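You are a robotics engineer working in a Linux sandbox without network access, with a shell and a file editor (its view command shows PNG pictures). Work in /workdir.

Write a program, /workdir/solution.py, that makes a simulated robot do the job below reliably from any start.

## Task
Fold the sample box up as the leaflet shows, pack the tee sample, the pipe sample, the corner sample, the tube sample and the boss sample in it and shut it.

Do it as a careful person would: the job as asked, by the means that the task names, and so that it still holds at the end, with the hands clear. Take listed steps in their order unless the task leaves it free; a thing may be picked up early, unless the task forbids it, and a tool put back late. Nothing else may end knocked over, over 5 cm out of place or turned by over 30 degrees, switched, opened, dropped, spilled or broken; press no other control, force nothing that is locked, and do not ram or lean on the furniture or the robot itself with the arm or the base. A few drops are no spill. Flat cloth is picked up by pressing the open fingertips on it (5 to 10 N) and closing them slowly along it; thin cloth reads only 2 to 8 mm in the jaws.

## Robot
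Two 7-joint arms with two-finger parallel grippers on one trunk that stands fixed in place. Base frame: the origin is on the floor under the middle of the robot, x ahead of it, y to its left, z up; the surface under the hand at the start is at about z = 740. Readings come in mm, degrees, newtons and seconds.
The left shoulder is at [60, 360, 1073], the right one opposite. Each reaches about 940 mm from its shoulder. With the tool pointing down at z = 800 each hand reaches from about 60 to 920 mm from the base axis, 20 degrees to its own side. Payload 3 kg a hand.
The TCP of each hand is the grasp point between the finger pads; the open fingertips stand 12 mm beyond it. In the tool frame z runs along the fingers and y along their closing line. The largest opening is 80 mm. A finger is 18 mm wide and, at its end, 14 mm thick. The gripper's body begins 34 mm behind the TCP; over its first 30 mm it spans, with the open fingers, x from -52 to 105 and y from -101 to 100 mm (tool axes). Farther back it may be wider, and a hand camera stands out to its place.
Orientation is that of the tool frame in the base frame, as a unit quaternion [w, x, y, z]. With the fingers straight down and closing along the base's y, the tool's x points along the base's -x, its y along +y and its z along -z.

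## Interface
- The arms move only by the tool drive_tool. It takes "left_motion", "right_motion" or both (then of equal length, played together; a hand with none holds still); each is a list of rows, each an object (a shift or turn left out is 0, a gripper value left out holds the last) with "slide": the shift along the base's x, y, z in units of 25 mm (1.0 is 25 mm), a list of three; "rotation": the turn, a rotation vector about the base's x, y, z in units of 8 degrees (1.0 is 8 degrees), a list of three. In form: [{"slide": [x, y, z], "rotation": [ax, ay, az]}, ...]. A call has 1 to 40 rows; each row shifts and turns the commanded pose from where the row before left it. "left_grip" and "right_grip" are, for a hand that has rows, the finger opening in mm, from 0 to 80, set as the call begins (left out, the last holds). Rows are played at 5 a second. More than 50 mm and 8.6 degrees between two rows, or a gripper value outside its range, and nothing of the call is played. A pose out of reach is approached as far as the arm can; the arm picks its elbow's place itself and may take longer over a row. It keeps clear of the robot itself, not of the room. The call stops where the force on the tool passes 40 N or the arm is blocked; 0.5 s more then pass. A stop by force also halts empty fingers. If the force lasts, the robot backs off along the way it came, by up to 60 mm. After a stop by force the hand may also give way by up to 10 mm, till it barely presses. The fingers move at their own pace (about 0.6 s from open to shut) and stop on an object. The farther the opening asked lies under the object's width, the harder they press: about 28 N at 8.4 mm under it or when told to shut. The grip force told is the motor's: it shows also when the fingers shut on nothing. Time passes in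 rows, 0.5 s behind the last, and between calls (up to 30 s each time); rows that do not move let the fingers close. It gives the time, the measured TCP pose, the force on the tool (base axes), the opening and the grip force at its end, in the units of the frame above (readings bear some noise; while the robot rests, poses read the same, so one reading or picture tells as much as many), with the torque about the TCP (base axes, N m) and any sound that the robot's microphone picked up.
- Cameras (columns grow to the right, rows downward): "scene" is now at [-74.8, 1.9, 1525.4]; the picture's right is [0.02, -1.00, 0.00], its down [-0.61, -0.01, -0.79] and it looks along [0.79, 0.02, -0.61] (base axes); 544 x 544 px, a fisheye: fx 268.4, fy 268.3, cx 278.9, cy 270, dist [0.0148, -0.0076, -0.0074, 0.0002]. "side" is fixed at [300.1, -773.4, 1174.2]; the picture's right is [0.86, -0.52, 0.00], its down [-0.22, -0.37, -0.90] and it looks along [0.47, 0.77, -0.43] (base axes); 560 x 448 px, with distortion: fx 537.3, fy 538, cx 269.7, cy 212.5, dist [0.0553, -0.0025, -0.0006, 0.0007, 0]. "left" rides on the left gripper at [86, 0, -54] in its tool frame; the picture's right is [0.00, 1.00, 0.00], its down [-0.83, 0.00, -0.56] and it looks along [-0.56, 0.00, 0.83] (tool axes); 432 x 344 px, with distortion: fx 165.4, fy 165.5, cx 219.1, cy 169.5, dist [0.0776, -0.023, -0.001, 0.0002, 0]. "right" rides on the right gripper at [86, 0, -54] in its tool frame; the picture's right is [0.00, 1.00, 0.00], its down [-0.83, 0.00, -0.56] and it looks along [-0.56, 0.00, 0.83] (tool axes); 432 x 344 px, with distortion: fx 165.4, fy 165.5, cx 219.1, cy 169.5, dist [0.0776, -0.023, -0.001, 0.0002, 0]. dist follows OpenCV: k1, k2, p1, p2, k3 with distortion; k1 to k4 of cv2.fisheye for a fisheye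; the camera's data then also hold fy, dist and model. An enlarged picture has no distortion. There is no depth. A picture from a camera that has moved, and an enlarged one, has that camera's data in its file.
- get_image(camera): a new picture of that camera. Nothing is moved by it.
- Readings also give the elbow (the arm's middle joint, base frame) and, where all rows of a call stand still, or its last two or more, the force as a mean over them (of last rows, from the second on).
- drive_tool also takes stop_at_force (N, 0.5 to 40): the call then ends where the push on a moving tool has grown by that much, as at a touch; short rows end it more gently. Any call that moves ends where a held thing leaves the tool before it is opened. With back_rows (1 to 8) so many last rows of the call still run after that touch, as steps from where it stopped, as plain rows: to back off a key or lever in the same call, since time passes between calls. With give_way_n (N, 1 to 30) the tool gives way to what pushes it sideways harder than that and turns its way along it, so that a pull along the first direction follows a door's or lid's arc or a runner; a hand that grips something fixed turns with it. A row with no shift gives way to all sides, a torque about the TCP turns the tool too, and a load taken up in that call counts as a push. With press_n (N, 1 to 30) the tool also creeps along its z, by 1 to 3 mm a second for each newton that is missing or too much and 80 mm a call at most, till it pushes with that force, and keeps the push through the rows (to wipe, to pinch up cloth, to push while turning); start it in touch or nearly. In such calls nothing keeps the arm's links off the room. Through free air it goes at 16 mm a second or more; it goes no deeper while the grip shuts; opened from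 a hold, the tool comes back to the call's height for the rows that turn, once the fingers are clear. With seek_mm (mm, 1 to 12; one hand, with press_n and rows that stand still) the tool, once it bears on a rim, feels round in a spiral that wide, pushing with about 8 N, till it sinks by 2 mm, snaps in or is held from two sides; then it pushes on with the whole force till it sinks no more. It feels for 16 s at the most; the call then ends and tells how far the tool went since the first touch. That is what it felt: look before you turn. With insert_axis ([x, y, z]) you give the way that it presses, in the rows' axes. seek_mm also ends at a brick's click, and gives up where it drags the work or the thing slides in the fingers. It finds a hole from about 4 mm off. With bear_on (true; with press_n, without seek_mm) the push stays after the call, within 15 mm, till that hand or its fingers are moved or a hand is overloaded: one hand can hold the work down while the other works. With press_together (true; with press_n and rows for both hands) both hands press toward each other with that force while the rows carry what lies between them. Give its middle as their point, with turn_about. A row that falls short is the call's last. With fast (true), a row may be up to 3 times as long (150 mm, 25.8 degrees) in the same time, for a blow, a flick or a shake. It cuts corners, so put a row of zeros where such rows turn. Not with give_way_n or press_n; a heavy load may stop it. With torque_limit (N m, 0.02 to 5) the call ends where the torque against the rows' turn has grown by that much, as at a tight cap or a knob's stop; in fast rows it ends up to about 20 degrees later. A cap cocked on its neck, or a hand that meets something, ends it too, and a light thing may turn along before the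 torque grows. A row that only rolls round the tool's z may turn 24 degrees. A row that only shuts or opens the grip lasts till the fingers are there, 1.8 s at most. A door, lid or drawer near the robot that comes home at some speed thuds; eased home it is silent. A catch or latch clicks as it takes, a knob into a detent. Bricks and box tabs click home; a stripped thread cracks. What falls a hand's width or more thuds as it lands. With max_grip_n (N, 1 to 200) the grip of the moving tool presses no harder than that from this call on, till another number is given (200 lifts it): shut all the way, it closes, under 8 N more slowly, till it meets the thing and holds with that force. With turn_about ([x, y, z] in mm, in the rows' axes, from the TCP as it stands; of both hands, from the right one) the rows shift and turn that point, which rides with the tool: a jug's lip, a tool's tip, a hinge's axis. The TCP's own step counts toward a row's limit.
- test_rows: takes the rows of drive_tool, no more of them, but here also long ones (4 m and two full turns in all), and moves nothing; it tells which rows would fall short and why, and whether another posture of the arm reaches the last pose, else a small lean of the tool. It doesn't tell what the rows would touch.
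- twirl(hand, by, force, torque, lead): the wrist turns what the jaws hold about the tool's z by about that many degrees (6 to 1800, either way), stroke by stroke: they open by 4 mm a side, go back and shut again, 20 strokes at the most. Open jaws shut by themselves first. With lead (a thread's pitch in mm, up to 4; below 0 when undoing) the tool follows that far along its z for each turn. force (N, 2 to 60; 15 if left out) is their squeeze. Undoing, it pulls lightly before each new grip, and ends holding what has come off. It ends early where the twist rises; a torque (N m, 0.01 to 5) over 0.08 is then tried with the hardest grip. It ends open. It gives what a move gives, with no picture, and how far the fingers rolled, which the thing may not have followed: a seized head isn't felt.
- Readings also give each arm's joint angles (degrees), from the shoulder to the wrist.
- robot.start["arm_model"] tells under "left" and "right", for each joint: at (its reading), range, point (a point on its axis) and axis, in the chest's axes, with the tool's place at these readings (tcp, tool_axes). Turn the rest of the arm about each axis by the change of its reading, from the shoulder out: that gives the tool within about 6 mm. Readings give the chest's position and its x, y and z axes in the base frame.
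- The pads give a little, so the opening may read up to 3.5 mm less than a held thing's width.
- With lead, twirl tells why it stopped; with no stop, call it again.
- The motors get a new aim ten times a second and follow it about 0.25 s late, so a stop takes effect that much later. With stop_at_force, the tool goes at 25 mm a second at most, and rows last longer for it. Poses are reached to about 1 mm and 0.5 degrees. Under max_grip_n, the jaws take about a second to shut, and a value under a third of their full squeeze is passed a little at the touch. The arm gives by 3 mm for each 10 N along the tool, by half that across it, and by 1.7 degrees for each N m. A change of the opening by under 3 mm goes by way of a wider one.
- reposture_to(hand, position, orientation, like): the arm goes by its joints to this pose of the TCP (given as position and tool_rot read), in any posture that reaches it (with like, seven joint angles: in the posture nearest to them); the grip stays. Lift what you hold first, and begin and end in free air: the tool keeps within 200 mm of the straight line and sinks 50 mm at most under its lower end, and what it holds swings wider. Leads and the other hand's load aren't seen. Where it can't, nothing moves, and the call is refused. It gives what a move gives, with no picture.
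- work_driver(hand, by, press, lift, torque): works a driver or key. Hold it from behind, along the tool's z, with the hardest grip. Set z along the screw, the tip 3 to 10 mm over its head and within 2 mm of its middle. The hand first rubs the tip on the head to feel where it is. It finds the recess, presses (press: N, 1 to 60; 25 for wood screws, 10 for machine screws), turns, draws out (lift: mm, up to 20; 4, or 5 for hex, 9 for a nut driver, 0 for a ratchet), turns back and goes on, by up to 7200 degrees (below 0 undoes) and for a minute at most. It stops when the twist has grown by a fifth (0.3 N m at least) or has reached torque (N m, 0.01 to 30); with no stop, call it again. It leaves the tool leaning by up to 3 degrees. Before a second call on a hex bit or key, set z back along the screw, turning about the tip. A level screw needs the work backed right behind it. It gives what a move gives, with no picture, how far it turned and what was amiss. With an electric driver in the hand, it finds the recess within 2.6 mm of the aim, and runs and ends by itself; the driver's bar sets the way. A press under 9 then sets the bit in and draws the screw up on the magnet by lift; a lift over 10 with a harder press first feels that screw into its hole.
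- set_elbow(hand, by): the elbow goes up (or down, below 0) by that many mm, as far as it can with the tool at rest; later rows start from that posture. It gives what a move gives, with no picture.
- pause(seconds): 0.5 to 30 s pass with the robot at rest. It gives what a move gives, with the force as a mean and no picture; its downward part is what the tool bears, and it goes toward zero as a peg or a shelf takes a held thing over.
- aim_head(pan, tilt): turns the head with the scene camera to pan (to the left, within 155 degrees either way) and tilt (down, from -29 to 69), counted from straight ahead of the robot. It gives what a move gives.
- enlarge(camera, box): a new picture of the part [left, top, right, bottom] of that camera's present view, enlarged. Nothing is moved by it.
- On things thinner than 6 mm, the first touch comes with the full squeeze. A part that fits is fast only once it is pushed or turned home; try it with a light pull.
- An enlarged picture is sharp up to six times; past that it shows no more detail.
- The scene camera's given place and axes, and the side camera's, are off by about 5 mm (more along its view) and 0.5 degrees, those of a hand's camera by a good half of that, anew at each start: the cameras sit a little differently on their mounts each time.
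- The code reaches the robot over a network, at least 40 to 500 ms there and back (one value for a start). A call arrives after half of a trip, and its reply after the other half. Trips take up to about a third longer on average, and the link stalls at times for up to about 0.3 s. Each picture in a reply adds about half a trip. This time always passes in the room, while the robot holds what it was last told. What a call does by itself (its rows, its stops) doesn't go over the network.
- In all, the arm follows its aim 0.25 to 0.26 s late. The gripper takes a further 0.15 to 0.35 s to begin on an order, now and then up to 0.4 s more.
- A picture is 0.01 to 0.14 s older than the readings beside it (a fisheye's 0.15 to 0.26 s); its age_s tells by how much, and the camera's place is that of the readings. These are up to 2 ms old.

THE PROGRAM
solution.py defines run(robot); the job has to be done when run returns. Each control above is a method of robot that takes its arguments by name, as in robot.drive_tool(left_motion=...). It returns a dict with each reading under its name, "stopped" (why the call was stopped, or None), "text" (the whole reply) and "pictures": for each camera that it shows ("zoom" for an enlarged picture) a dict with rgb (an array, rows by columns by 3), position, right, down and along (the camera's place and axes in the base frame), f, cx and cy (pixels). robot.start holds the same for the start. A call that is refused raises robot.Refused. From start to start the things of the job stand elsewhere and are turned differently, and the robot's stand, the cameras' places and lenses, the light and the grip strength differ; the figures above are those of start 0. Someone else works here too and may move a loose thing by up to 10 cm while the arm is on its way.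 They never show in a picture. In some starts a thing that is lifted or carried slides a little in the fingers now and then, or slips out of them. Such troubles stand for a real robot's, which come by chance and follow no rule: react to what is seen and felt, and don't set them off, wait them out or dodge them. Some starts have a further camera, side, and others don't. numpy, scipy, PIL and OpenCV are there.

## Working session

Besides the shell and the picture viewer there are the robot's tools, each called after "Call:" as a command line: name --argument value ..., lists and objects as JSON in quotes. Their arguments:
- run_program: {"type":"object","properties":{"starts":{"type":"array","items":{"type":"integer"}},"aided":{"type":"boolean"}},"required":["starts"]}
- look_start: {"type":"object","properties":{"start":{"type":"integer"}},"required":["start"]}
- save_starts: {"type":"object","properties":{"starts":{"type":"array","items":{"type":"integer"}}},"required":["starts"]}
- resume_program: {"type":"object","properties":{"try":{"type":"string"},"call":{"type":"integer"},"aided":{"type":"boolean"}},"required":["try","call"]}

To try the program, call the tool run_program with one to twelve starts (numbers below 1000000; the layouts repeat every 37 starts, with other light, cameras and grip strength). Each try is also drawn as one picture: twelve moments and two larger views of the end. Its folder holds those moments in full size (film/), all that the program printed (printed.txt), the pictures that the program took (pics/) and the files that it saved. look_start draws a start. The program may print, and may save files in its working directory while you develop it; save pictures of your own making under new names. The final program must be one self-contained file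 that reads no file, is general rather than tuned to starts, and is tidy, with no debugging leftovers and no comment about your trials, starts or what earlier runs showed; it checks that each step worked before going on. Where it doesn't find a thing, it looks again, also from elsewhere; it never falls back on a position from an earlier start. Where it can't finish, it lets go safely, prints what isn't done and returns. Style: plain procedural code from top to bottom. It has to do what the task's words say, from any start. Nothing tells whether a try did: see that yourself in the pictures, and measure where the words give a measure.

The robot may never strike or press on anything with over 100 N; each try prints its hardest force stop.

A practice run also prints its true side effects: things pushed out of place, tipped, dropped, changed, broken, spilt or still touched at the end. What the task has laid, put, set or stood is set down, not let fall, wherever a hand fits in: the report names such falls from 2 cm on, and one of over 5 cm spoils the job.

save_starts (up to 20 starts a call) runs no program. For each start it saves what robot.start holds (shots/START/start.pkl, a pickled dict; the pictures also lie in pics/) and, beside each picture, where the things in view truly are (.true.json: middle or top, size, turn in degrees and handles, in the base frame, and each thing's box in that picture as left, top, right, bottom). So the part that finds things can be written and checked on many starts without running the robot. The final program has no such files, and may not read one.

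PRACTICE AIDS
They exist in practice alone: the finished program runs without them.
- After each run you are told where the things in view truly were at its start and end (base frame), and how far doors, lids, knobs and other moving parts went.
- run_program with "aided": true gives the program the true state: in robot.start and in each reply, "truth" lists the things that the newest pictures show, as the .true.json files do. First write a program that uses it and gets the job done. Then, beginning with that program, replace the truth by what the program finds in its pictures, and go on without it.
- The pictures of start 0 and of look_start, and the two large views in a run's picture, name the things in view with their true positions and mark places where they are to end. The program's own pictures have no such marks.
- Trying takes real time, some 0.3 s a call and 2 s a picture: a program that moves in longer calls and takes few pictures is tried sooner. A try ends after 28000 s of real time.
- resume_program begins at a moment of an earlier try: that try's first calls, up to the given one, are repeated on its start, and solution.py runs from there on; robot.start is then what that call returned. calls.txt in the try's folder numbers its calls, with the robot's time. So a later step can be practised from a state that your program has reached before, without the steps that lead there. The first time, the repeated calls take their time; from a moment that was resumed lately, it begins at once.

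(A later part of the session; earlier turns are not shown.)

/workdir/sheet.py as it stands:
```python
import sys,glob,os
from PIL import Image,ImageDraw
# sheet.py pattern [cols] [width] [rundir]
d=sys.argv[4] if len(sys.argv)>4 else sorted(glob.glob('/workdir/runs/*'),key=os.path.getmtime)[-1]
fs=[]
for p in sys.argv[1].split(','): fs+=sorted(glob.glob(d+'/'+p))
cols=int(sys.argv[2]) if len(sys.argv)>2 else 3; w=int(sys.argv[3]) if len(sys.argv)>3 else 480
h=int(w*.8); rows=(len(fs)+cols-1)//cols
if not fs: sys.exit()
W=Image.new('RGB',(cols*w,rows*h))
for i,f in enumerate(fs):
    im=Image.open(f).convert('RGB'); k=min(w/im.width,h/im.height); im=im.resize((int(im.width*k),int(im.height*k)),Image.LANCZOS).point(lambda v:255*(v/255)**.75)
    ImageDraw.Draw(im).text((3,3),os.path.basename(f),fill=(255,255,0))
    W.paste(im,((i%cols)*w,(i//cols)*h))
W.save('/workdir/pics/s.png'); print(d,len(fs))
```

Call:
run_program --starts '[100,101,102,103,104,105,106,107,108,109,110,111]'

```text
start 100: the program ran to its end; ended at 1122 s after 482 calls; force stops 0; side effects: none; picture: runs/071_start100/film.png
truly, at the start (base frame, mm): sample box middle [644.0, -242.0, 741.0], turned -159.0 degrees; tee sample middle [399.0, 79.0, 755.0], turned 74.0 degrees; sample box inside top [645.0, -244.0, 743.0], turned -159.0 degrees; pipe sample middle [522.0, 0.0, 755.0], turned 111.0 degrees; corner sample middle [558.0, 133.0, 755.0], turned -50.0 degrees; tube sample middle [406.0, -49.0, 755.0], turned -28.0 degrees; boss sample middle [653.0, -4.0, 754.0], turned 111.0 degrees; sample box right front ear middle [496.0, -184.0, 741.0], turned to -0.0 degrees (shut 90.0, open 0.0); sample box right side middle [535.0, -284.0, 741.0], turned to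 0.0 degrees (shut 90.0, open 0.0); sample box front wall middle [606.0, -142.0, 741.0], turned to -0.0 degrees (shut 90.0, open 0.0); sample box right back ear middle [573.0, -384.0, 741.0], turned to 0.0 degrees (shut 90.0, open 0.0); sample box wall top middle [595.0, -115.0, 741.0], turned to -0.0 degrees (shut 90.0, open 0.0); sample box inner wall middle [585.0, -89.0, 741.0], turned to -0.0 degrees (shut 90.0, open 0.0); sample box back wall middle [682.0, -342.0, 741.0], turned to -0.0 degrees (shut 90.0, open 0.0); sample box right lid wing middle [620.0, -479.0, 741.0], turned to 0.0 degrees (shut 90.0, open 0.0); sample box left front ear middle [715.0, -100.0, 741.0], turned to -0.0 degrees (shut 90.0, open 0.0)
truly, at the end (base frame, mm): sample box middle [451.0, 20.0, 741.0], turned -179.0 degrees; tee sample middle [399.0, 50.0, 758.0], turned 91.0 degrees; sample box inside top [451.0, 19.0, 743.0], turned -179.0 degrees; pipe sample middle [482.0, -10.0, 758.0], turned 156.0 degrees; corner sample middle [488.0, 49.0, 758.0], turned -89.0 degrees; tube sample middle [421.0, -10.0, 758.0], turned 91.0 degrees; boss sample middle [445.0, 50.0, 757.0], turned -179.0 degrees
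truly, parts that move: sample box right front ear turns from 90 (shut) to 0 (open) degrees: -0 at the start, -14.6 to 155.2 on the way, 89.6 at the end; sample box right side turns from 90 (shut) to 0 (open) degrees: 0 at the start, 0 to 141.6 on the way, 89.2 at the end; sample box front wall turns from 90 (shut) to 0 (open) degrees: -0 at the start, -0.5 to 91 on the way, 89.5 at the end; sample box right back ear turns from 90 (shut) to 0 (open) degrees: 0 at the start, -14.6 to 155.2 on the way, 89.5 at the end; sample box wall top turns from 90 (shut) to 0 (open) degrees: -0 at the start, -0.1 to 96.6 on the way, 81.3 at the end; sample box inner wall turns from 90 (shut) to 0 (open) degrees: -0 at the start, -0 to 109.3 on the way, 97.8 at the end; sample box back wall turns from 90 (shut) to 0 (open) degrees: -0 at the start, -0.1 to 90.5 on the way, 87.5 at the end; sample box right lid wing turns from 90 (shut) to 0 (open) degrees: 0 at the start, 0 to 160.7 on the way, 92.5 at the end
The box is folded, packed and shut.

start 101: the program ran to its end; ended at 1270 s after 548 calls; force stops 2, the hardest at 47 N; side effects: none; picture: runs/071_start101/film.png
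truly, at the start (base frame, mm): sample box middle [655.0, -171.0, 741.0], turned -2.0 degrees; tee sample middle [825.0, 211.0, 755.0], turned -133.0 degrees; sample box inside top [655.0, -170.0, 743.0], turned -2.0 degrees; pipe sample middle [540.0, 134.0, 755.0], turned 10.0 degrees; corner sample middle [893.0, 156.0, 755.0], turned -178.0 degrees; tube sample middle [566.0, 206.0, 755.0], turned -105.0 degrees; boss sample middle [671.0, 203.0, 754.0], turned 173.0 degrees; sample box left side middle [538.0, -167.0, 741.0], turned to 0.0 degrees (shut 90.0, open 0.0); sample box back wall middle [659.0, -64.0, 741.0], turned to -0.0 degrees (shut 90.0, open 0.0); sample box left back ear middle [542.0, -61.0, 741.0], turned to 0.0 degrees (shut 90.0, open 0.0); sample box front wall middle [651.0, -279.0, 741.0], turned to -0.0 degrees (shut 90.0, open 0.0); sample box left front ear middle [534.0, -275.0, 741.0], turned to -0.0 degrees (shut 90.0, open 0.0); sample box wall top middle [650.0, -308.0, 741.0], turned to -0.0 degrees (shut 90.0, open 0.0); sample box right side middle [772.0, -176.0, 741.0], turned to 0.0 degrees (shut 90.0, open 0.0); sample box right back ear middle [776.0, -69.0, 741.0], turned to 0.0 degrees (shut 90.0, open 0.0); sample box lid middle [662.0, 38.0, 741.0], turned to 0.0 degrees (shut 90.0, open 0.0)
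truly, at the end (base frame, mm): sample box middle [606.0, 55.0, 741.0], turned -179.0 degrees; tee sample middle [555.0, 80.0, 758.0], turned -88.0 degrees; sample box inside top [606.0, 54.0, 743.0], turned -179.0 degrees; pipe sample middle [636.0, 25.0, 758.0], turned 120.0 degrees; corner sample middle [640.0, 84.0, 758.0], turned -89.0 degrees; tube sample middle [574.0, 33.0, 758.0], turned -100.0 degrees; boss sample middle [600.0, 80.0, 757.0], turned -179.0 degrees
truly, parts that move: sample box left side turns from 90 (shut) to 0 (open) degrees: 0 at the start, 0 to 143.4 on the way, 91.5 at the end; sample box back wall turns from 90 (shut) to 0 (open) degrees: -0 at the start, -0.6 to 92.3 on the way, 71.9 at the end; sample box left back ear turns from 90 (shut) to 0 (open) degrees: 0 at the start, -20 to 154.4 on the way, 90.5 at the end; sample box front wall turns from 90 (shut) to 0 (open) degrees: -0 at the start, -0 to 90.7 on the way, 89.5 at the end; sample box left front ear turns from 90 (shut) to 0 (open) degrees: -0 at the start, -20 to 155.1 on the way, 89.6 at the end; sample box wall top turns from 90 (shut) to 0 (open) degrees: -0 at the start, -0.2 to 98.2 on the way, 81.6 at the end; sample box right side turns from 90 (shut) to 0 (open) degrees: 0 at the start, 0 to 146.6 on the way, 76.9 at the end; sample box right back ear turns from 90 (shut) to 0 (open) degrees: 0 at the start, -27.9 to 155.4 on the way, 90.9 at the end
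making room: the left jaws read 0.0 mm
shutting the lid: stopped in row 10 (right hand): the force on the tool passed its limit at 47 N (the readings are from after the stop); the commanded pose is now the measured one
shutting the lid: stopped in row 11 (right hand): the force on the tool passed its limit at 47 N (the readings are from after the stop); the commanded pose is now the measured one
Not done: shutting the lid, and the steps after it.

start 102: the program ran to its end; ended at 1106 s after 500 calls; force stops 1, the hardest at 40 N; side effects: none; picture: runs/071_start102/film.png
truly, at the start (base frame, mm): sample box middle [553.0, -264.0, 741.0], turned 169.0 degrees; tee sample middle [478.0, -8.0, 755.0], turned -99.0 degrees; sample box inside top [553.0, -266.0, 743.0], turned 169.0 degrees; pipe sample middle [628.0, 151.0, 755.0], turned -122.0 degrees; corner sample middle [523.0, 150.0, 755.0], turned 105.0 degrees; tube sample middle [692.0, 196.0, 755.0], turned -103.0 degrees; boss sample middle [561.0, 34.0, 754.0], turned -50.0 degrees; sample box back wall middle [533.0, -370.0, 741.0], turned to -0.0 degrees (shut 90.0, open 0.0); sample box left side middle [668.0, -287.0, 741.0], turned to 0.0 degrees (shut 90.0, open 0.0); sample box front wall middle [574.0, -159.0, 741.0], turned to -0.0 degrees (shut 90.0, open 0.0); sample box right side middle [438.0, -242.0, 741.0], turned to 0.0 degrees (shut 90.0, open 0.0); sample box left back ear middle [648.0, -391.0, 741.0], turned to 0.0 degrees (shut 90.0, open 0.0); sample box wall top middle [579.0, -131.0, 741.0], turned to -0.0 degrees (shut 90.0, open 0.0); sample box right back ear middle [418.0, -347.0, 741.0], turned to 0.0 degrees (shut 90.0, open 0.0); sample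 box left front ear middle [689.0, -181.0, 741.0], turned to -0.0 degrees (shut 90.0, open 0.0); sample box right front ear middle [459.0, -136.0, 741.0], turned to -0.0 degrees (shut 90.0, open 0.0)
truly, at the end (base frame, mm): sample box middle [450.0, 22.0, 741.0], turned -180.0 degrees; tee sample middle [399.0, 51.0, 758.0], turned -90.0 degrees; sample box inside top [450.0, 21.0, 743.0], turned -180.0 degrees; pipe sample middle [481.0, -7.0, 758.0], turned -80.0 degrees; corner sample middle [514.0, 51.0, 758.0], turned 91.0 degrees; tube sample middle [418.0, -9.0, 758.0], turned -90.0 degrees; boss sample middle [445.0, 53.0, 757.0], turned 0.0 degrees
truly, parts that move: sample box back wall turns from 90 (shut) to 0 (open) degrees: -0 at the start, -1.5 to 90.5 on the way, 87.5 at the end; sample box left side turns from 90 (shut) to 0 (open) degrees: 0 at the start, 0 to 143.5 on the way, 89.8 at the end; sample box front wall turns from 90 (shut) to 0 (open) degrees: -0 at the start, -0.8 to 90.7 on the way, 89.5 at the end; sample box right side turns from 90 (shut) to 0 (open) degrees: 0 at the start, 0 to 144.3 on the way, 89.2 at the end; sample box left back ear turns from 90 (shut) to 0 (open) degrees: 0 at the start, -20.2 to 154.7 on the way, 89.5 at the end; sample box wall top turns from 90 (shut) to 0 (open) degrees: -0 at the start, -0.2 to 97.1 on the way, 83.6 at the end; sample box right back ear turns from 90 (shut) to 0 (open) degrees: 0 at the start, -22.4 to 155.6 on the way, 89.5 at the end; sample box left front ear turns from 90 (shut) to 0 (open) degrees: -0 at the start, -20.2 to 155 on the way, 89.6 at the end
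packing the samples: stopped in row 1 (left hand): the held thing left the tool; the commanded pose is now the measured one
The box is folded, packed and shut.

start 103: the program ran to its end; ended at 1163 s after 482 calls; force stops 0; side effects: none; picture: runs/071_start103/film.png
truly, at the start (base frame, mm): sample box middle [620.0, -215.0, 741.0], turned 171.0 degrees; tee sample middle [785.0, 103.0, 755.0], turned -44.0 degrees; sample box inside top [619.0, -217.0, 743.0], turned 171.0 degrees; pipe sample middle [651.0, 98.0, 755.0], turned 74.0 degrees; corner sample middle [717.0, 198.0, 755.0], turned 1.0 degrees; tube sample middle [496.0, 219.0, 755.0], turned 68.0 degrees; boss sample middle [483.0, 128.0, 754.0], turned 120.0 degrees; sample box right back ear middle [487.0, -301.0, 741.0], turned to 0.0 degrees (shut 90.0, open 0.0); sample box right side middle [504.0, -196.0, 741.0], turned to 0.0 degrees (shut 90.0, open 0.0); sample box back wall middle [602.0, -321.0, 741.0], turned to -0.0 degrees (shut 90.0, open 0.0); sample box right lid wing middle [479.0, -407.0, 741.0], turned to 0.0 degrees (shut 90.0, open 0.0); sample box lid middle [585.0, -421.0, 741.0], turned to 0.0 degrees (shut 90.0, open 0.0); sample box right front ear middle [522.0, -90.0, 741.0], turned to -0.0 degrees (shut 90.0, open 0.0); sample box front wall middle [637.0, -109.0, 741.0], turned to -0.0 degrees (shut 90.0, open 0.0); sample box left back ear middle [717.0, -340.0, 741.0], turned to 0.0 degrees (shut 90.0, open 0.0); sample box left side middle [735.0, -234.0, 741.0], turned to 0.0 degrees (shut 90.0, open 0.0)
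truly, at the end (base frame, mm): sample box middle [503.0, 20.0, 741.0], turned -179.0 degrees; tee sample middle [450.0, 44.0, 758.0], turned -89.0 degrees; sample box inside top [503.0, 18.0, 743.0], turned -179.0 degrees; pipe sample middle [533.0, -14.0, 758.0], turned 105.0 degrees; corner sample middle [566.0, 48.0, 758.0], turned 91.0 degrees; tube sample middle [472.0, -14.0, 758.0], turned 91.0 degrees; boss sample middle [497.0, 46.0, 757.0], turned -179.0 degrees
truly, parts that move: sample box right back ear turns from 90 (shut) to 0 (open) degrees: 0 at the start, -21 to 155.3 on the way, 89.6 at the end; sample box right side turns from 90 (shut) to 0 (open) degrees: 0 at the start, 0 to 143.8 on the way, 89.3 at the end; sample box back wall turns from 90 (shut) to 0 (open) degrees: -0 at the start, -0.9 to 90.5 on the way, 87.5 at the end; sample box right lid wing turns from 90 (shut) to 0 (open) degrees: 0 at the start, 0 to 158.7 on the way, 92 at the end; sample box lid turns from 90 (shut) to 0 (open) degrees: 0 at the start, -0.9 to 92.6 on the way, 92.6 at the end; sample box right front ear turns from 90 (shut) to 0 (open) degrees: -0 at the start, -21 to 153.8 on the way, 89.6 at the end; sample box front wall turns from 90 (shut) to 0 (open) degrees: -0 at the start, -1.4 to 90.8 on the way, 89.5 at the end; sample box left back ear turns from 90 (shut) to 0 (open) degrees: 0 at the start, -15.2 to 154.6 on the way, 89.5 at the end
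making room: stopped in row 1 (left hand): the held thing left the tool; the commanded pose is now the measured one
The box is folded, packed and shut.

start 104: the program ran to its end; ended at 1143 s after 466 calls; force stops 1, the hardest at 40 N; side effects: none; picture: runs/071_start104/film.png
truly, at the start (base frame, mm): sample box middle [667.0, -138.0, 741.0], turned -171.0 degrees; tee sample middle [481.0, 235.0, 755.0], turned -8.0 degrees; sample box inside top [668.0, -140.0, 743.0], turned -171.0 degrees; pipe sample middle [683.0, 124.0, 755.0], turned 80.0 degrees; corner sample middle [427.0, 132.0, 755.0], turned -16.0 degrees; tube sample middle [561.0, 144.0, 755.0], turned -178.0 degrees; boss sample middle [455.0, 66.0, 754.0], turned -43.0 degrees; sample box right side middle [552.0, -157.0, 741.0], turned to 0.0 degrees (shut 90.0, open 0.0); sample box right front ear middle [534.0, -51.0, 741.0], turned to -0.0 degrees (shut 90.0, open 0.0); sample box right back ear middle [569.0, -262.0, 741.0], turned to 0.0 degrees (shut 90.0, open 0.0); sample box front wall middle [650.0, -32.0, 741.0], turned to -0.0 degrees (shut 90.0, open 0.0); sample box back wall middle [685.0, -244.0, 741.0], turned to -0.0 degrees (shut 90.0, open 0.0); sample box wall top middle [645.0, -4.0, 741.0], turned to -0.0 degrees (shut 90.0, open 0.0); sample box right lid wing middle [597.0, -365.0, 741.0], turned to 0.0 degrees (shut 90.0, open 0.0); sample box inner wall middle [641.0, 24.0, 741.0], turned to -0.0 degrees (shut 90.0, open 0.0); sample box lid middle [701.0, -344.0, 741.0], turned to 0.0 degrees (shut 90.0, open 0.0)
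truly, at the end (base frame, mm): sample box middle [454.0, 20.0, 741.0], turned -179.0 degrees; tee sample middle [399.0, 48.0, 758.0], turned 91.0 degrees; sample box inside top [454.0, 19.0, 743.0], turned -179.0 degrees; pipe sample middle [483.0, -8.0, 758.0], turned 142.0 degrees; corner sample middle [517.0, 51.0, 758.0], turned 91.0 degrees; tube sample middle [422.0, -13.0, 758.0], turned -89.0 degrees; boss sample middle [447.0, 49.0, 757.0], turned 1.0 degrees
truly, parts that move: sample box right side turns from 90 (shut) to 0 (open) degrees: 0 at the start, 0 to 143.7 on the way, 89.2 at the end; sample box right front ear turns from 90 (shut) to 0 (open) degrees: -0 at the start, -20.7 to 154.6 on the way, 89.6 at the end; sample box right back ear turns from 90 (shut) to 0 (open) degrees: 0 at the start, -20.7 to 155.3 on the way, 89.6 at the end; sample box front wall turns from 90 (shut) to 0 (open) degrees: -0 at the start, -0.2 to 90.8 on the way, 89.5 at the end; sample box back wall turns from 90 (shut) to 0 (open) degrees: -0 at the start, -0.3 to 90.5 on the way, 87.5 at the end; sample box wall top turns from 90 (shut) to 0 (open) degrees: -0 at the start, -0.2 to 97.1 on the way, 81.2 at the end; sample box right lid wing turns from 90 (shut) to 0 (open) degrees: 0 at the start, 0 to 158.9 on the way, 91.4 at the end; sample box inner wall turns from 90 (shut) to 0 (open) degrees: -0 at the start, -0 to 109.8 on the way, 97.9 at the end
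The box is folded, packed and shut.

start 105: the program ran to its end; ended at 1129 s after 442 calls; force stops 0; side effects: none; picture: runs/071_start105/film.png
truly, at the start (base frame, mm): sample box middle [551.0, -154.0, 741.0], turned -173.0 degrees; tee sample middle [531.0, 254.0, 755.0], turned -161.0 degrees; sample box inside top [551.0, -156.0, 743.0], turned -173.0 degrees; pipe sample middle [486.0, 131.0, 755.0], turned -175.0 degrees; corner sample middle [684.0, 352.0, 755.0], turned -11.0 degrees; tube sample middle [766.0, 140.0, 755.0], turned 100.0 degrees; boss sample middle [660.0, 138.0, 754.0], turned 119.0 degrees; sample box left side middle [667.0, -140.0, 741.0], turned to 0.0 degrees (shut 90.0, open 0.0); sample box left back ear middle [680.0, -246.0, 741.0], turned to 0.0 degrees (shut 90.0, open 0.0); sample box back wall middle [564.0, -261.0, 741.0], turned to -0.0 degrees (shut 90.0, open 0.0); sample box left front ear middle [654.0, -33.0, 741.0], turned to -0.0 degrees (shut 90.0, open 0.0); sample box left lid wing middle [683.0, -352.0, 741.0], turned to 0.0 degrees (shut 90.0, open 0.0); sample box front wall middle [537.0, -48.0, 741.0], turned to -0.0 degrees (shut 90.0, open 0.0); sample box lid middle [576.0, -362.0, 741.0], turned to 0.0 degrees (shut 90.0, open 0.0); sample box wall top middle [534.0, -19.0, 741.0], turned to -0.0 degrees (shut 90.0, open 0.0); sample box right side middle [434.0, -169.0, 741.0], turned to 0.0 degrees (shut 90.0, open 0.0)
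truly, at the end (base frame, mm): sample box middle [502.0, 18.0, 741.0], turned -179.0 degrees; tee sample middle [451.0, 48.0, 758.0], turned -89.0 degrees; sample box inside top [502.0, 17.0, 743.0], turned -179.0 degrees; pipe sample middle [532.0, -12.0, 758.0], turned -129.0 degrees; corner sample middle [539.0, 47.0, 758.0], turned -90.0 degrees; tube sample middle [472.0, -12.0, 758.0], turned 91.0 degrees; boss sample middle [497.0, 48.0, 757.0], turned -180.0 degrees
truly, parts that move: sample box left side turns from 90 (shut) to 0 (open) degrees: 0 at the start, 0 to 143.6 on the way, 90.2 at the end; sample box left back ear turns from 90 (shut) to 0 (open) degrees: 0 at the start, -20.3 to 154.5 on the way, 89.5 at the end; sample box back wall turns from 90 (shut) to 0 (open) degrees: -0 at the start, -0.4 to 90.5 on the way, 87.4 at the end; sample box left front ear turns from 90 (shut) to 0 (open) degrees: -0 at the start, -20.3 to 155.6 on the way, 89.6 at the end; sample box left lid wing turns from 90 (shut) to 0 (open) degrees: 0 at the start, 0 to 165 on the way, 89.8 at the end; sample box front wall turns from 90 (shut) to 0 (open) degrees: -0 at the start, -2.1 to 90.8 on the way, 89.5 at the end; sample box lid turns from 90 (shut) to 0 (open) degrees: 0 at the start, -0.9 to 91.5 on the way, 91.5 at the end; sample box wall top turns from 90 (shut) to 0 (open) degrees: -0 at the start, -0 to 97.1 on the way, 79.9 at the end
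The box is folded, packed and shut.

start 106: the program ran to its end; ended at 1000 s after 428 calls; force stops 0; side effects: none; picture: runs/071_start106/film.png
truly, at the start (base frame, mm): sample box middle [544.0, -64.0, 741.0], turned -162.0 degrees; tee sample middle [604.0, 287.0, 755.0], turned 51.0 degrees; sample box inside top [544.0, -66.0, 743.0], turned -162.0 degrees; pipe sample middle [519.0, 273.0, 755.0], turned -40.0 degrees; corner sample middle [717.0, 174.0, 755.0], turned -58.0 degrees; tube sample middle [704.0, 262.0, 755.0], turned 3.0 degrees; boss sample middle [794.0, 297.0, 754.0], turned 162.0 degrees; sample box back wall middle [578.0, -166.0, 741.0], turned to -0.0 degrees (shut 90.0, open 0.0); sample box left back ear middle [689.0, -128.0, 741.0], turned to 0.0 degrees (shut 90.0, open 0.0); sample box lid middle [610.0, -263.0, 741.0], turned to 0.0 degrees (shut 90.0, open 0.0); sample box left lid wing middle [712.0, -232.0, 741.0], turned to 0.0 degrees (shut 90.0, open 0.0); sample box left side middle [655.0, -27.0, 741.0], turned to 0.0 degrees (shut 90.0, open 0.0); leaflet middle [878.0, -195.0, 873.0], turned -80.0 degrees; sample box right back ear middle [467.0, -202.0, 741.0], turned to 0.0 degrees (shut 90.0, open 0.0); sample box right lid wing middle [510.0, -299.0, 741.0], turned to 0.0 degrees (shut 90.0, open 0.0); sample box lid flap middle [641.0, -355.0, 741.0], turned to 0.0 degrees (shut 90.0, open 0.0)
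truly, at the end (base frame, mm): sample box middle [506.0, 19.0, 741.0], turned -179.0 degrees; tee sample middle [454.0, 49.0, 758.0], turned 90.0 degrees; sample box inside top [506.0, 17.0, 743.0], turned -179.0 degrees; pipe sample middle [539.0, -13.0, 758.0], turned 41.0 degrees; corner sample middle [542.0, 51.0, 758.0], turned -90.0 degrees; tube sample middle [474.0, -9.0, 758.0], turned 91.0 degrees; boss sample middle [503.0, 52.0, 757.0], turned -179.0 degrees
truly, parts that move: sample box back wall turns from 90 (shut) to 0 (open) degrees: -0 at the start, -0.4 to 90.5 on the way, 87.6 at the end; sample box left back ear turns from 90 (shut) to 0 (open) degrees: 0 at the start, -18.4 to 155.3 on the way, 89.5 at the end; sample box lid turns from 90 (shut) to 0 (open) degrees: 0 at the start, -1.1 to 92.8 on the way, 92.8 at the end; sample box left lid wing turns from 90 (shut) to 0 (open) degrees: 0 at the start, 0 to 163 on the way, 89.5 at the end; sample box left side turns from 90 (shut) to 0 (open) degrees: 0 at the start, 0 to 142.9 on the way, 90.5 at the end; sample box right back ear turns from 90 (shut) to 0 (open) degrees: 0 at the start, -17.4 to 155.5 on the way, 89.7 at the end; sample box right lid wing turns from 90 (shut) to 0 (open) degrees: 0 at the start, 0 to 159.7 on the way, 91.8 at the end; sample box lid flap turns from 90 (shut) to 0 (open) degrees: 0 at the start, 0 to 100.3 on the way, 86.9 at the end
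packing the samples: stopped in row 2 (left hand): the held thing left the tool; the commanded pose is now the measured one
packing the samples: the left jaws read 0.1 mm
The box is folded, packed and shut.

start 107: the program ran to its end; ended at 995 s after 440 calls; force stops 1, the hardest at 40 N; side effects: none; picture: runs/071_start107/film.png
truly, at the start (base frame, mm): sample box middle [671.0, -164.0, 741.0], turned 148.0 degrees; tee sample middle [666.0, 213.0, 755.0], turned 119.0 degrees; sample box inside top [670.0, -165.0, 743.0], turned 148.0 degrees; pipe sample middle [497.0, 138.0, 755.0], turned 124.0 degrees; corner sample middle [618.0, 317.0, 755.0], turned 125.0 degrees; tube sample middle [743.0, 85.0, 755.0], turned -95.0 degrees; boss sample middle [532.0, 296.0, 754.0], turned -53.0 degrees; sample box right back ear middle [515.0, -192.0, 741.0], turned to 0.0 degrees (shut 90.0, open 0.0); sample box right side middle [572.0, -101.0, 741.0], turned to 0.0 degrees (shut 90.0, open 0.0); sample box right lid wing middle [468.0, -287.0, 741.0], turned to 0.0 degrees (shut 90.0, open 0.0); sample box back wall middle [614.0, -254.0, 741.0], turned to -0.0 degrees (shut 90.0, open 0.0); sample box lid middle [560.0, -341.0, 741.0], turned to 0.0 degrees (shut 90.0, open 0.0); sample box right front ear middle [629.0, -10.0, 741.0], turned to -0.0 degrees (shut 90.0, open 0.0); sample box front wall middle [728.0, -73.0, 741.0], turned to -0.0 degrees (shut 90.0, open 0.0); sample box left back ear middle [714.0, -316.0, 741.0], turned to 0.0 degrees (shut 90.0, open 0.0); sample box lid flap middle [509.0, -424.0, 741.0], turned to 0.0 degrees (shut 90.0, open 0.0)
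truly, at the end (base frame, mm): sample box middle [504.0, 20.0, 741.0], turned -179.0 degrees; tee sample middle [452.0, 49.0, 758.0], turned 91.0 degrees; sample box inside top [504.0, 18.0, 743.0], turned -179.0 degrees; pipe sample middle [536.0, -9.0, 758.0], turned 117.0 degrees; corner sample middle [569.0, 50.0, 758.0], turned 91.0 degrees; tube sample middle [474.0, -11.0, 758.0], turned -89.0 degrees; boss sample middle [499.0, 46.0, 757.0], turned -89.0 degrees
truly, parts that move: sample box right back ear turns from 90 (shut) to 0 (open) degrees: 0 at the start, -20.6 to 155.7 on the way, 89.6 at the end; sample box right side turns from 90 (shut) to 0 (open) degrees: 0 at the start, 0 to 143.6 on the way, 89.2 at the end; sample box right lid wing turns from 90 (shut) to 0 (open) degrees: 0 at the start, 0 to 161.5 on the way, 92.9 at the end; sample box back wall turns from 90 (shut) to 0 (open) degrees: -0 at the start, -1.4 to 90.5 on the way, 87.5 at the end; sample box lid turns from 90 (shut) to 0 (open) degrees: 0 at the start, -0.8 to 92.3 on the way, 92.3 at the end; sample box right front ear turns from 90 (shut) to 0 (open) degrees: -0 at the start, -20.6 to 154.8 on the way, 89.6 at the end; sample box front wall turns from 90 (shut) to 0 (open) degrees: -0 at the start, -1.6 to 90.7 on the way, 89.5 at the end; sample box left back ear turns from 90 (shut) to 0 (open) degrees: 0 at the start, -14 to 154.2 on the way, 89.5 at the end
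packing the samples: no sample lies there
The box is folded, packed and shut.

start 108: the program ran to its end; ended at 1110 s after 476 calls; force stops 0; side effects: none; picture: runs/071_start108/film.png
truly, at the start (base frame, mm): sample box middle [615.0, -236.0, 741.0], turned 178.0 degrees; tee sample middle [630.0, 87.0, 755.0], turned -17.0 degrees; sample box inside top [615.0, -237.0, 743.0], turned 178.0 degrees; pipe sample middle [477.0, 121.0, 755.0], turned -44.0 degrees; corner sample middle [580.0, 154.0, 755.0], turned 150.0 degrees; tube sample middle [774.0, 32.0, 755.0], turned 178.0 degrees; boss sample middle [676.0, 0.0, 754.0], turned -27.0 degrees; sample box back wall middle [611.0, -343.0, 741.0], turned to -0.0 degrees (shut 90.0, open 0.0); sample box right back ear middle [494.0, -338.0, 741.0], turned to 0.0 degrees (shut 90.0, open 0.0); sample box right side middle [498.0, -231.0, 741.0], turned to 0.0 degrees (shut 90.0, open 0.0); sample box lid middle [607.0, -445.0, 741.0], turned to 0.0 degrees (shut 90.0, open 0.0); sample box left back ear middle [728.0, -347.0, 741.0], turned to 0.0 degrees (shut 90.0, open 0.0); sample box right lid wing middle [501.0, -444.0, 741.0], turned to 0.0 degrees (shut 90.0, open 0.0); sample box left side middle [732.0, -240.0, 741.0], turned to 0.0 degrees (shut 90.0, open 0.0); sample box front wall middle [619.0, -128.0, 741.0], turned to -0.0 degrees (shut 90.0, open 0.0); sample box left lid wing middle [714.0, -452.0, 741.0], turned to 0.0 degrees (shut 90.0, open 0.0)
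truly, at the end (base frame, mm): sample box middle [503.0, 22.0, 741.0], turned -179.0 degrees; tee sample middle [450.0, 48.0, 758.0], turned 91.0 degrees; sample box inside top [503.0, 20.0, 743.0], turned -179.0 degrees; pipe sample middle [532.0, -11.0, 758.0], turned -59.0 degrees; corner sample middle [566.0, 48.0, 758.0], turned 91.0 degrees; tube sample middle [472.0, -9.0, 758.0], turned -89.0 degrees; boss sample middle [497.0, 49.0, 757.0], turned 0.0 degrees
truly, parts that move: sample box back wall turns from 90 (shut) to 0 (open) degrees: -0 at the start, -0.5 to 90.5 on the way, 87.5 at the end; sample box right back ear turns from 90 (shut) to 0 (open) degrees: 0 at the start, -17.3 to 155.1 on the way, 89.5 at the end; sample box right side turns from 90 (shut) to 0 (open) degrees: 0 at the start, 0 to 142.5 on the way, 89.2 at the end; sample box lid turns from 90 (shut) to 0 (open) degrees: 0 at the start, -1 to 92.3 on the way, 92.3 at the end; sample box left back ear turns from 90 (shut) to 0 (open) degrees: 0 at the start, -18.9 to 154.2 on the way, 89.5 at the end; sample box right lid wing turns from 90 (shut) to 0 (open) degrees: 0 at the start, 0 to 158.6 on the way, 91.7 at the end; sample box left side turns from 90 (shut) to 0 (open) degrees: 0 at the start, 0 to 143.1 on the way, 90.6 at the end; sample box front wall turns from 90 (shut) to 0 (open) degrees: -0 at the start, -1.7 to 90.7 on the way, 89.5 at the end
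The box is folded, packed and shut.

start 109: the program ran to its end; ended at 1028 s after 450 calls; force stops 0; side effects: none; picture: runs/071_start109/film.png
truly, at the start (base frame, mm): sample box middle [640.0, -252.0, 741.0], turned 179.0 degrees; tee sample middle [597.0, 84.0, 755.0], turned 54.0 degrees; sample box inside top [640.0, -253.0, 743.0], turned 179.0 degrees; pipe sample middle [726.0, 21.0, 755.0], turned -91.0 degrees; corner sample middle [466.0, 25.0, 755.0], turned 150.0 degrees; tube sample middle [599.0, 235.0, 755.0], turned 170.0 degrees; boss sample middle [751.0, 101.0, 754.0], turned -171.0 degrees; sample box right side middle [522.0, -250.0, 741.0], turned to 0.0 degrees (shut 90.0, open 0.0); sample box right back ear middle [521.0, -357.0, 741.0], turned to 0.0 degrees (shut 90.0, open 0.0); sample box back wall middle [638.0, -359.0, 741.0], turned to -0.0 degrees (shut 90.0, open 0.0); sample box right front ear middle [524.0, -142.0, 741.0], turned to -0.0 degrees (shut 90.0, open 0.0); sample box front wall middle [641.0, -144.0, 741.0], turned to -0.0 degrees (shut 90.0, open 0.0); sample box right lid wing middle [530.0, -463.0, 741.0], turned to 0.0 degrees (shut 90.0, open 0.0); sample box wall top middle [642.0, -115.0, 741.0], turned to -0.0 degrees (shut 90.0, open 0.0); sample box lid middle [637.0, -461.0, 741.0], turned to 0.0 degrees (shut 90.0, open 0.0); sample box inner wall middle [642.0, -87.0, 741.0], turned to -0.0 degrees (shut 90.0, open 0.0)
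truly, at the end (base frame, mm): sample box middle [503.0, 19.0, 741.0], turned -180.0 degrees; tee sample middle [452.0, 50.0, 758.0], turned 90.0 degrees; sample box inside top [503.0, 17.0, 743.0], turned -180.0 degrees; pipe sample middle [533.0, -8.0, 758.0], turned -91.0 degrees; corner sample middle [540.0, 51.0, 758.0], turned -90.0 degrees; tube sample middle [471.0, -13.0, 758.0], turned -90.0 degrees; boss sample middle [498.0, 51.0, 757.0], turned -180.0 degrees
truly, parts that move: sample box right side turns from 90 (shut) to 0 (open) degrees: 0 at the start, 0 to 142.5 on the way, 89.3 at the end; sample box right back ear turns from 90 (shut) to 0 (open) degrees: 0 at the start, -17.4 to 155.4 on the way, 89.4 at the end; sample box back wall turns from 90 (shut) to 0 (open) degrees: -0 at the start, -0.1 to 90.5 on the way, 87.6 at the end; sample box right front ear turns from 90 (shut) to 0 (open) degrees: -0 at the start, -17.4 to 154.7 on the way, 89.6 at the end; sample box front wall turns from 90 (shut) to 0 (open) degrees: -0 at the start, -0.9 to 90.8 on the way, 89.5 at the end; sample box right lid wing turns from 90 (shut) to 0 (open) degrees: 0 at the start, 0 to 158.2 on the way, 91.5 at the end; sample box wall top turns from 90 (shut) to 0 (open) degrees: -0 at the start, -0.1 to 97.3 on the way, 80.5 at the end; sample box lid turns from 90 (shut) to 0 (open) degrees: 0 at the start, -0.8 to 92.5 on the way, 92.5 at the end
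The box is folded, packed and shut.

start 110: the program ran to its end; ended at 1135 s after 488 calls; force stops 0; side effects: none; picture: runs/071_start110/film.png
truly, at the start (base frame, mm): sample box middle [698.0, -105.0, 741.0], turned 174.0 degrees; tee sample middle [646.0, 120.0, 755.0], turned 71.0 degrees; sample box inside top [698.0, -106.0, 743.0], turned 174.0 degrees; pipe sample middle [660.0, 238.0, 755.0], turned 118.0 degrees; corner sample middle [589.0, 200.0, 755.0], turned -128.0 degrees; tube sample middle [652.0, 307.0, 755.0], turned -30.0 degrees; boss sample middle [738.0, 118.0, 754.0], turned -27.0 degrees; sample box right side middle [581.0, -93.0, 741.0], turned to 0.0 degrees (shut 90.0, open 0.0); sample box right back ear middle [571.0, -199.0, 741.0], turned to 0.0 degrees (shut 90.0, open 0.0); sample box right front ear middle [592.0, 14.0, 741.0], turned to -0.0 degrees (shut 90.0, open 0.0); sample box back wall middle [687.0, -211.0, 741.0], turned to -0.0 degrees (shut 90.0, open 0.0); sample box front wall middle [709.0, 2.0, 741.0], turned to -0.0 degrees (shut 90.0, open 0.0); sample box wall top middle [711.0, 31.0, 741.0], turned to -0.0 degrees (shut 90.0, open 0.0); sample box right lid wing middle [571.0, -306.0, 741.0], turned to 0.0 degrees (shut 90.0, open 0.0); sample box inner wall middle [714.0, 59.0, 741.0], turned to -0.0 degrees (shut 90.0, open 0.0); sample box lid middle [677.0, -313.0, 741.0], turned to 0.0 degrees (shut 90.0, open 0.0)
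truly, at the end (base frame, mm): sample box middle [603.0, 18.0, 741.0], turned -179.0 degrees; tee sample middle [550.0, 47.0, 758.0], turned 91.0 degrees; sample box inside top [603.0, 17.0, 743.0], turned -179.0 degrees; pipe sample middle [634.0, -13.0, 758.0], turned 50.0 degrees; corner sample middle [638.0, 48.0, 758.0], turned -89.0 degrees; tube sample middle [572.0, -12.0, 758.0], turned -89.0 degrees; boss sample middle [597.0, 48.0, 757.0], turned 1.0 degrees
truly, parts that move: sample box right side turns from 90 (shut) to 0 (open) degrees: 0 at the start, 0 to 142.9 on the way, 89.4 at the end; sample box right back ear turns from 90 (shut) to 0 (open) degrees: 0 at the start, -18.5 to 155.5 on the way, 89.7 at the end; sample box right front ear turns from 90 (shut) to 0 (open) degrees: -0 at the start, -18.6 to 154.2 on the way, 89.6 at the end; sample box back wall turns from 90 (shut) to 0 (open) degrees: -0 at the start, -0.5 to 90.5 on the way, 87.6 at the end; sample box front wall turns from 90 (shut) to 0 (open) degrees: -0 at the start, -1.8 to 90.8 on the way, 89.5 at the end; sample box wall top turns from 90 (shut) to 0 (open) degrees: -0 at the start, -0 to 97.6 on the way, 80.5 at the end; sample box right lid wing turns from 90 (shut) to 0 (open) degrees: 0 at the start, 0 to 157 on the way, 90.2 at the end; sample box inner wall turns from 90 (shut) to 0 (open) degrees: -0 at the start, -0 to 109.4 on the way, 98.6 at the end
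packing the samples: stopped in row 15 (left hand): the held thing left the tool; the commanded pose is now the measured one
The box is folded, packed and shut.

start 111: the program ran to its end; ended at 1176 s after 470 calls; force stops 0; side effects: none; picture: runs/071_start111/film.png
truly, at the start (base frame, mm): sample box middle [706.0, -93.0, 741.0], turned 170.0 degrees; tee sample middle [576.0, 105.0, 755.0], turned -93.0 degrees; sample box inside top [706.0, -94.0, 743.0], turned 170.0 degrees; pipe sample middle [629.0, 189.0, 755.0], turned -41.0 degrees; corner sample middle [736.0, 311.0, 755.0], turned -138.0 degrees; tube sample middle [831.0, 137.0, 755.0], turned 88.0 degrees; boss sample middle [748.0, 145.0, 754.0], turned 169.0 degrees; sample box right lid wing middle [565.0, -284.0, 741.0], turned to 0.0 degrees (shut 90.0, open 0.0); sample box right back ear middle [573.0, -178.0, 741.0], turned to 0.0 degrees (shut 90.0, open 0.0); sample box lid middle [671.0, -299.0, 741.0], turned to 0.0 degrees (shut 90.0, open 0.0); sample box back wall middle [688.0, -198.0, 741.0], turned to -0.0 degrees (shut 90.0, open 0.0); sample box inner wall middle [733.0, 70.0, 741.0], turned to -0.0 degrees (shut 90.0, open 0.0); sample box right front ear middle [608.0, 33.0, 741.0], turned to -0.0 degrees (shut 90.0, open 0.0); sample box lid flap middle [655.0, -395.0, 741.0], turned to 0.0 degrees (shut 90.0, open 0.0); sample box right side middle [590.0, -73.0, 741.0], turned to 0.0 degrees (shut 90.0, open 0.0); sample box wall top middle [728.0, 42.0, 741.0], turned to -0.0 degrees (shut 90.0, open 0.0)
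truly, at the end (base frame, mm): sample box middle [603.0, 19.0, 741.0], turned -179.0 degrees; tee sample middle [550.0, 47.0, 758.0], turned -88.0 degrees; sample box inside top [603.0, 17.0, 743.0], turned -179.0 degrees; pipe sample middle [633.0, -12.0, 758.0], turned -110.0 degrees; corner sample middle [637.0, 50.0, 758.0], turned -89.0 degrees; tube sample middle [572.0, -12.0, 758.0], turned 92.0 degrees; boss sample middle [597.0, 49.0, 757.0], turned -179.0 degrees
truly, parts that move: sample box right lid wing turns from 90 (shut) to 0 (open) degrees: 0 at the start, 0 to 158.8 on the way, 91.8 at the end; sample box right back ear turns from 90 (shut) to 0 (open) degrees: 0 at the start, -20.1 to 155.2 on the way, 89.7 at the end; sample box lid turns from 90 (shut) to 0 (open) degrees: 0 at the start, -0.9 to 92.7 on the way, 92.7 at the end; sample box back wall turns from 90 (shut) to 0 (open) degrees: -0 at the start, -0.1 to 90.5 on the way, 87.5 at the end; sample box inner wall turns from 90 (shut) to 0 (open) degrees: -0 at the start, -0 to 110.3 on the way, 99 at the end; sample box right front ear turns from 90 (shut) to 0 (open) degrees: -0 at the start, -20.1 to 154.2 on the way, 89.6 at the end; sample box lid flap turns from 90 (shut) to 0 (open) degrees: 0 at the start, 0 to 98 on the way, 87 at the end; sample box right side turns from 90 (shut) to 0 (open) degrees: 0 at the start, 0 to 143.5 on the way, 89.3 at the end
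The box is folded, packed and shut.
```

View /workdir/runs/071_start101/film.png

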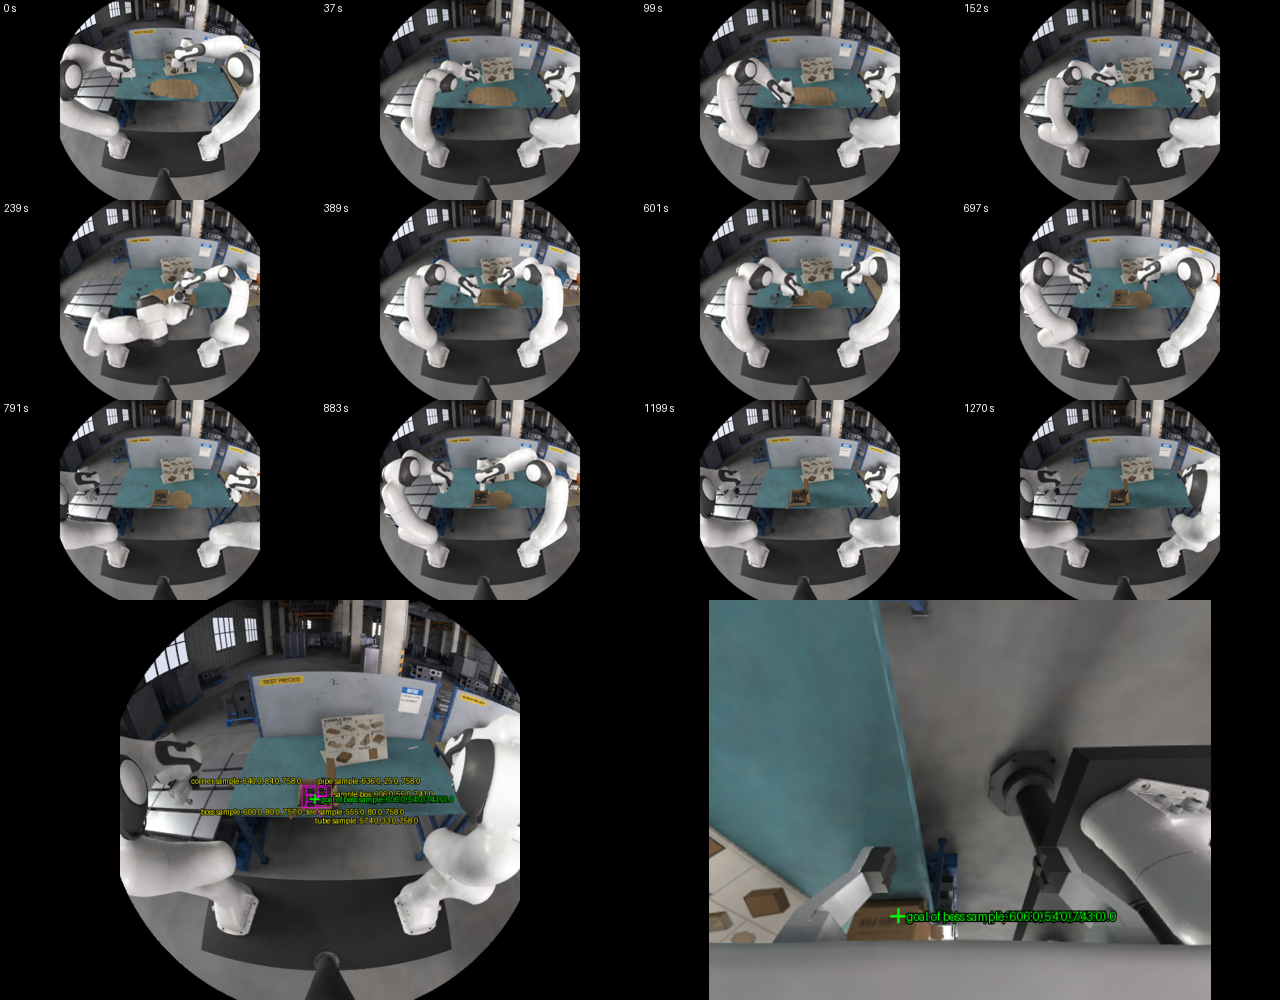

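```bash
cd /workdir; ls runs/071_start101 runs/071_start101/pics | tail -50; tail -130 runs/071_start101/calls.txt | cut -c1-150
```

```text
435_zoom.json
435_zoom.png
437_left.json
437_left.png
438_zoom.json
438_zoom.png
452_right.json
452_right.png
454_right.json
454_right.png
456_right.json
456_right.png
459_right.json
459_right.png
480_right.json
480_right.png
482_right.json
482_right.png
484_right.json
484_right.png
486_right.json
486_right.png
507_right.json
507_right.png
509_right.json
509_right.png
511_right.json
511_right.png
513_right.json
513_right.png
527_right.json
527_right.png
529_right.json
529_right.png
556_scene.json
556_scene.png
557_zoom.json
557_zoom.png
573_scene.json
573_scene.png
574_zoom.json
574_zoom.png
586_scene.json
586_scene.png
587_zoom.json
587_zoom.png
599_scene.json
599_scene.png
600_zoom.json
600_zoom.png
419 910.7 s drive_tool
420 913.3 s drive_tool
421 917.4 s drive_tool
422 921.3 s drive_tool
423 924.4 s drive_tool
424 927.2 s drive_tool
425 929.5 s drive_tool
426 934.1 s drive_tool
427 937.0 s drive_tool
428 937.2 s get_image
429 940.0 s drive_tool
430 940.2 s get_image
431 943.9 s drive_tool
432 944.1 s get_image
433 946.9 s drive_tool
434 947.1 s get_image
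435 951.8 s drive_tool
436 955.6 s drive_tool
437 957.7 s drive_tool
438 960.2 s drive_tool
439 962.6 s drive_tool
440 964.7 s drive_tool
441 966.8 s drive_tool
442 968.3 s drive_tool
443 970.8 s drive_tool
444 973.6 s drive_tool
445 976.3 s drive_tool
446 980.4 s drive_tool
447 984.2 s drive_tool
448 992.9 s drive_tool
449 993.8 s drive_tool
450 997.9 s drive_tool
451 1001.6 s drive_tool
452 1006.3 s drive_tool
453 1009.4 s drive_tool
454 1009.5 s get_image
455 1012.3 s drive_tool
456 1012.5 s get_image
457 1016.0 s drive_tool
458 1016.1 s get_image
459 1018.9 s drive_tool
460 1019.1 s get_image
461 1023.5 s drive_tool
462 1025.6 s drive_tool
463 1029.3 s drive_tool
464 1032.0 s drive_tool
465 1034.0 s drive_tool
466 1036.1 s drive_tool
467 1040.8 s drive_tool
468 1049.5 s drive_tool
469 1053.6 s drive_tool
470 1057.8 s drive_tool
471 1061.9 s drive_tool
472 1065.0 s drive_tool
473 1065.2 s get_image
474 1068.0 s drive_tool
475 1068.2 s get_image
476 1071.9 s drive_tool
477 1075.9 s drive_tool
478 1078.0 s drive_tool
479 1080.1 s drive_tool
480 1083.2 s drive_tool
481 1088.2 s drive_tool
482 1090.5 s drive_tool
483 1092.4 s drive_tool
484 1094.3 s drive_tool
485 1099.2 s drive_tool
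486 1107.3 s drive_tool
487 1109.2 s drive_tool
488 1113.2 s drive_tool
489 1116.1 s drive_tool
490 1117.8 s drive_tool
491 1120.9 s drive_tool
492 1123.0 s drive_tool
493 1127.7 s drive_tool
494 1130.1 s drive_tool
495 1133.4 s drive_tool
496 1137.5 s drive_tool
497 1139.2 s drive_tool
498 1141.2 s drive_tool
499 1145.5 s drive_tool
500 1147.9 s reposture_to
501 1148.1 s get_image
502 1148.4 s enlarge
503 1154.2 s drive_tool
504 1160.7 s drive_tool
505 1162.8 s drive_tool
506 1166.3 s drive_tool
507 1169.2 s drive_tool
508 1170.9 s drive_tool
509 1173.8 s drive_tool
510 1175.8 s drive_tool
511 1180.5 s drive_tool
512 1183.0 s drive_tool
513 1186.3 s drive_tool
514 1190.3 s drive_tool
515 1192.0 s drive_tool
516 1194.1 s drive_tool
517 1198.4 s drive_tool
518 1198.6 s get_image
519 1198.9 s enlarge
520 1204.8 s drive_tool
521 1211.3 s drive_tool
522 1213.2 s drive_tool
523 1216.6 s drive_tool
524 1219.5 s drive_tool
525 1221.2 s drive_tool
526 1223.8 s drive_tool
527 1225.7 s drive_tool
528 1226.6 s drive_tool
529 1227.5 s drive_tool
530 1232.4 s drive_tool
531 1232.5 s get_image
532 1232.8 s enlarge
533 1238.7 s drive_tool
534 1245.2 s drive_tool
535 1246.7 s drive_tool
536 1250.2 s drive_tool
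537 1253.1 s drive_tool
538 1254.7 s drive_tool
539 1257.5 s drive_tool
540 1259.2 s drive_tool
541 1260.1 s drive_tool
542 1260.9 s drive_tool
543 1265.2 s drive_tool
544 1265.4 s get_image
545 1265.7 s enlarge
546 1268.2 s drive_tool
547 1269.1 s drive_tool
548 1270.0 s drive_tool
```

```bash
cd /workdir && python3 sheet.py 'pics/459_right.png,pics/513_right.png,pics/527_right.png,pics/529_right.png,pics/557_zoom.png,pics/574_zoom.png,pics/587_zoom.png,pics/600_zoom.png' 4 480 runs/071_start101
```

```text
runs/071_start101 8
```

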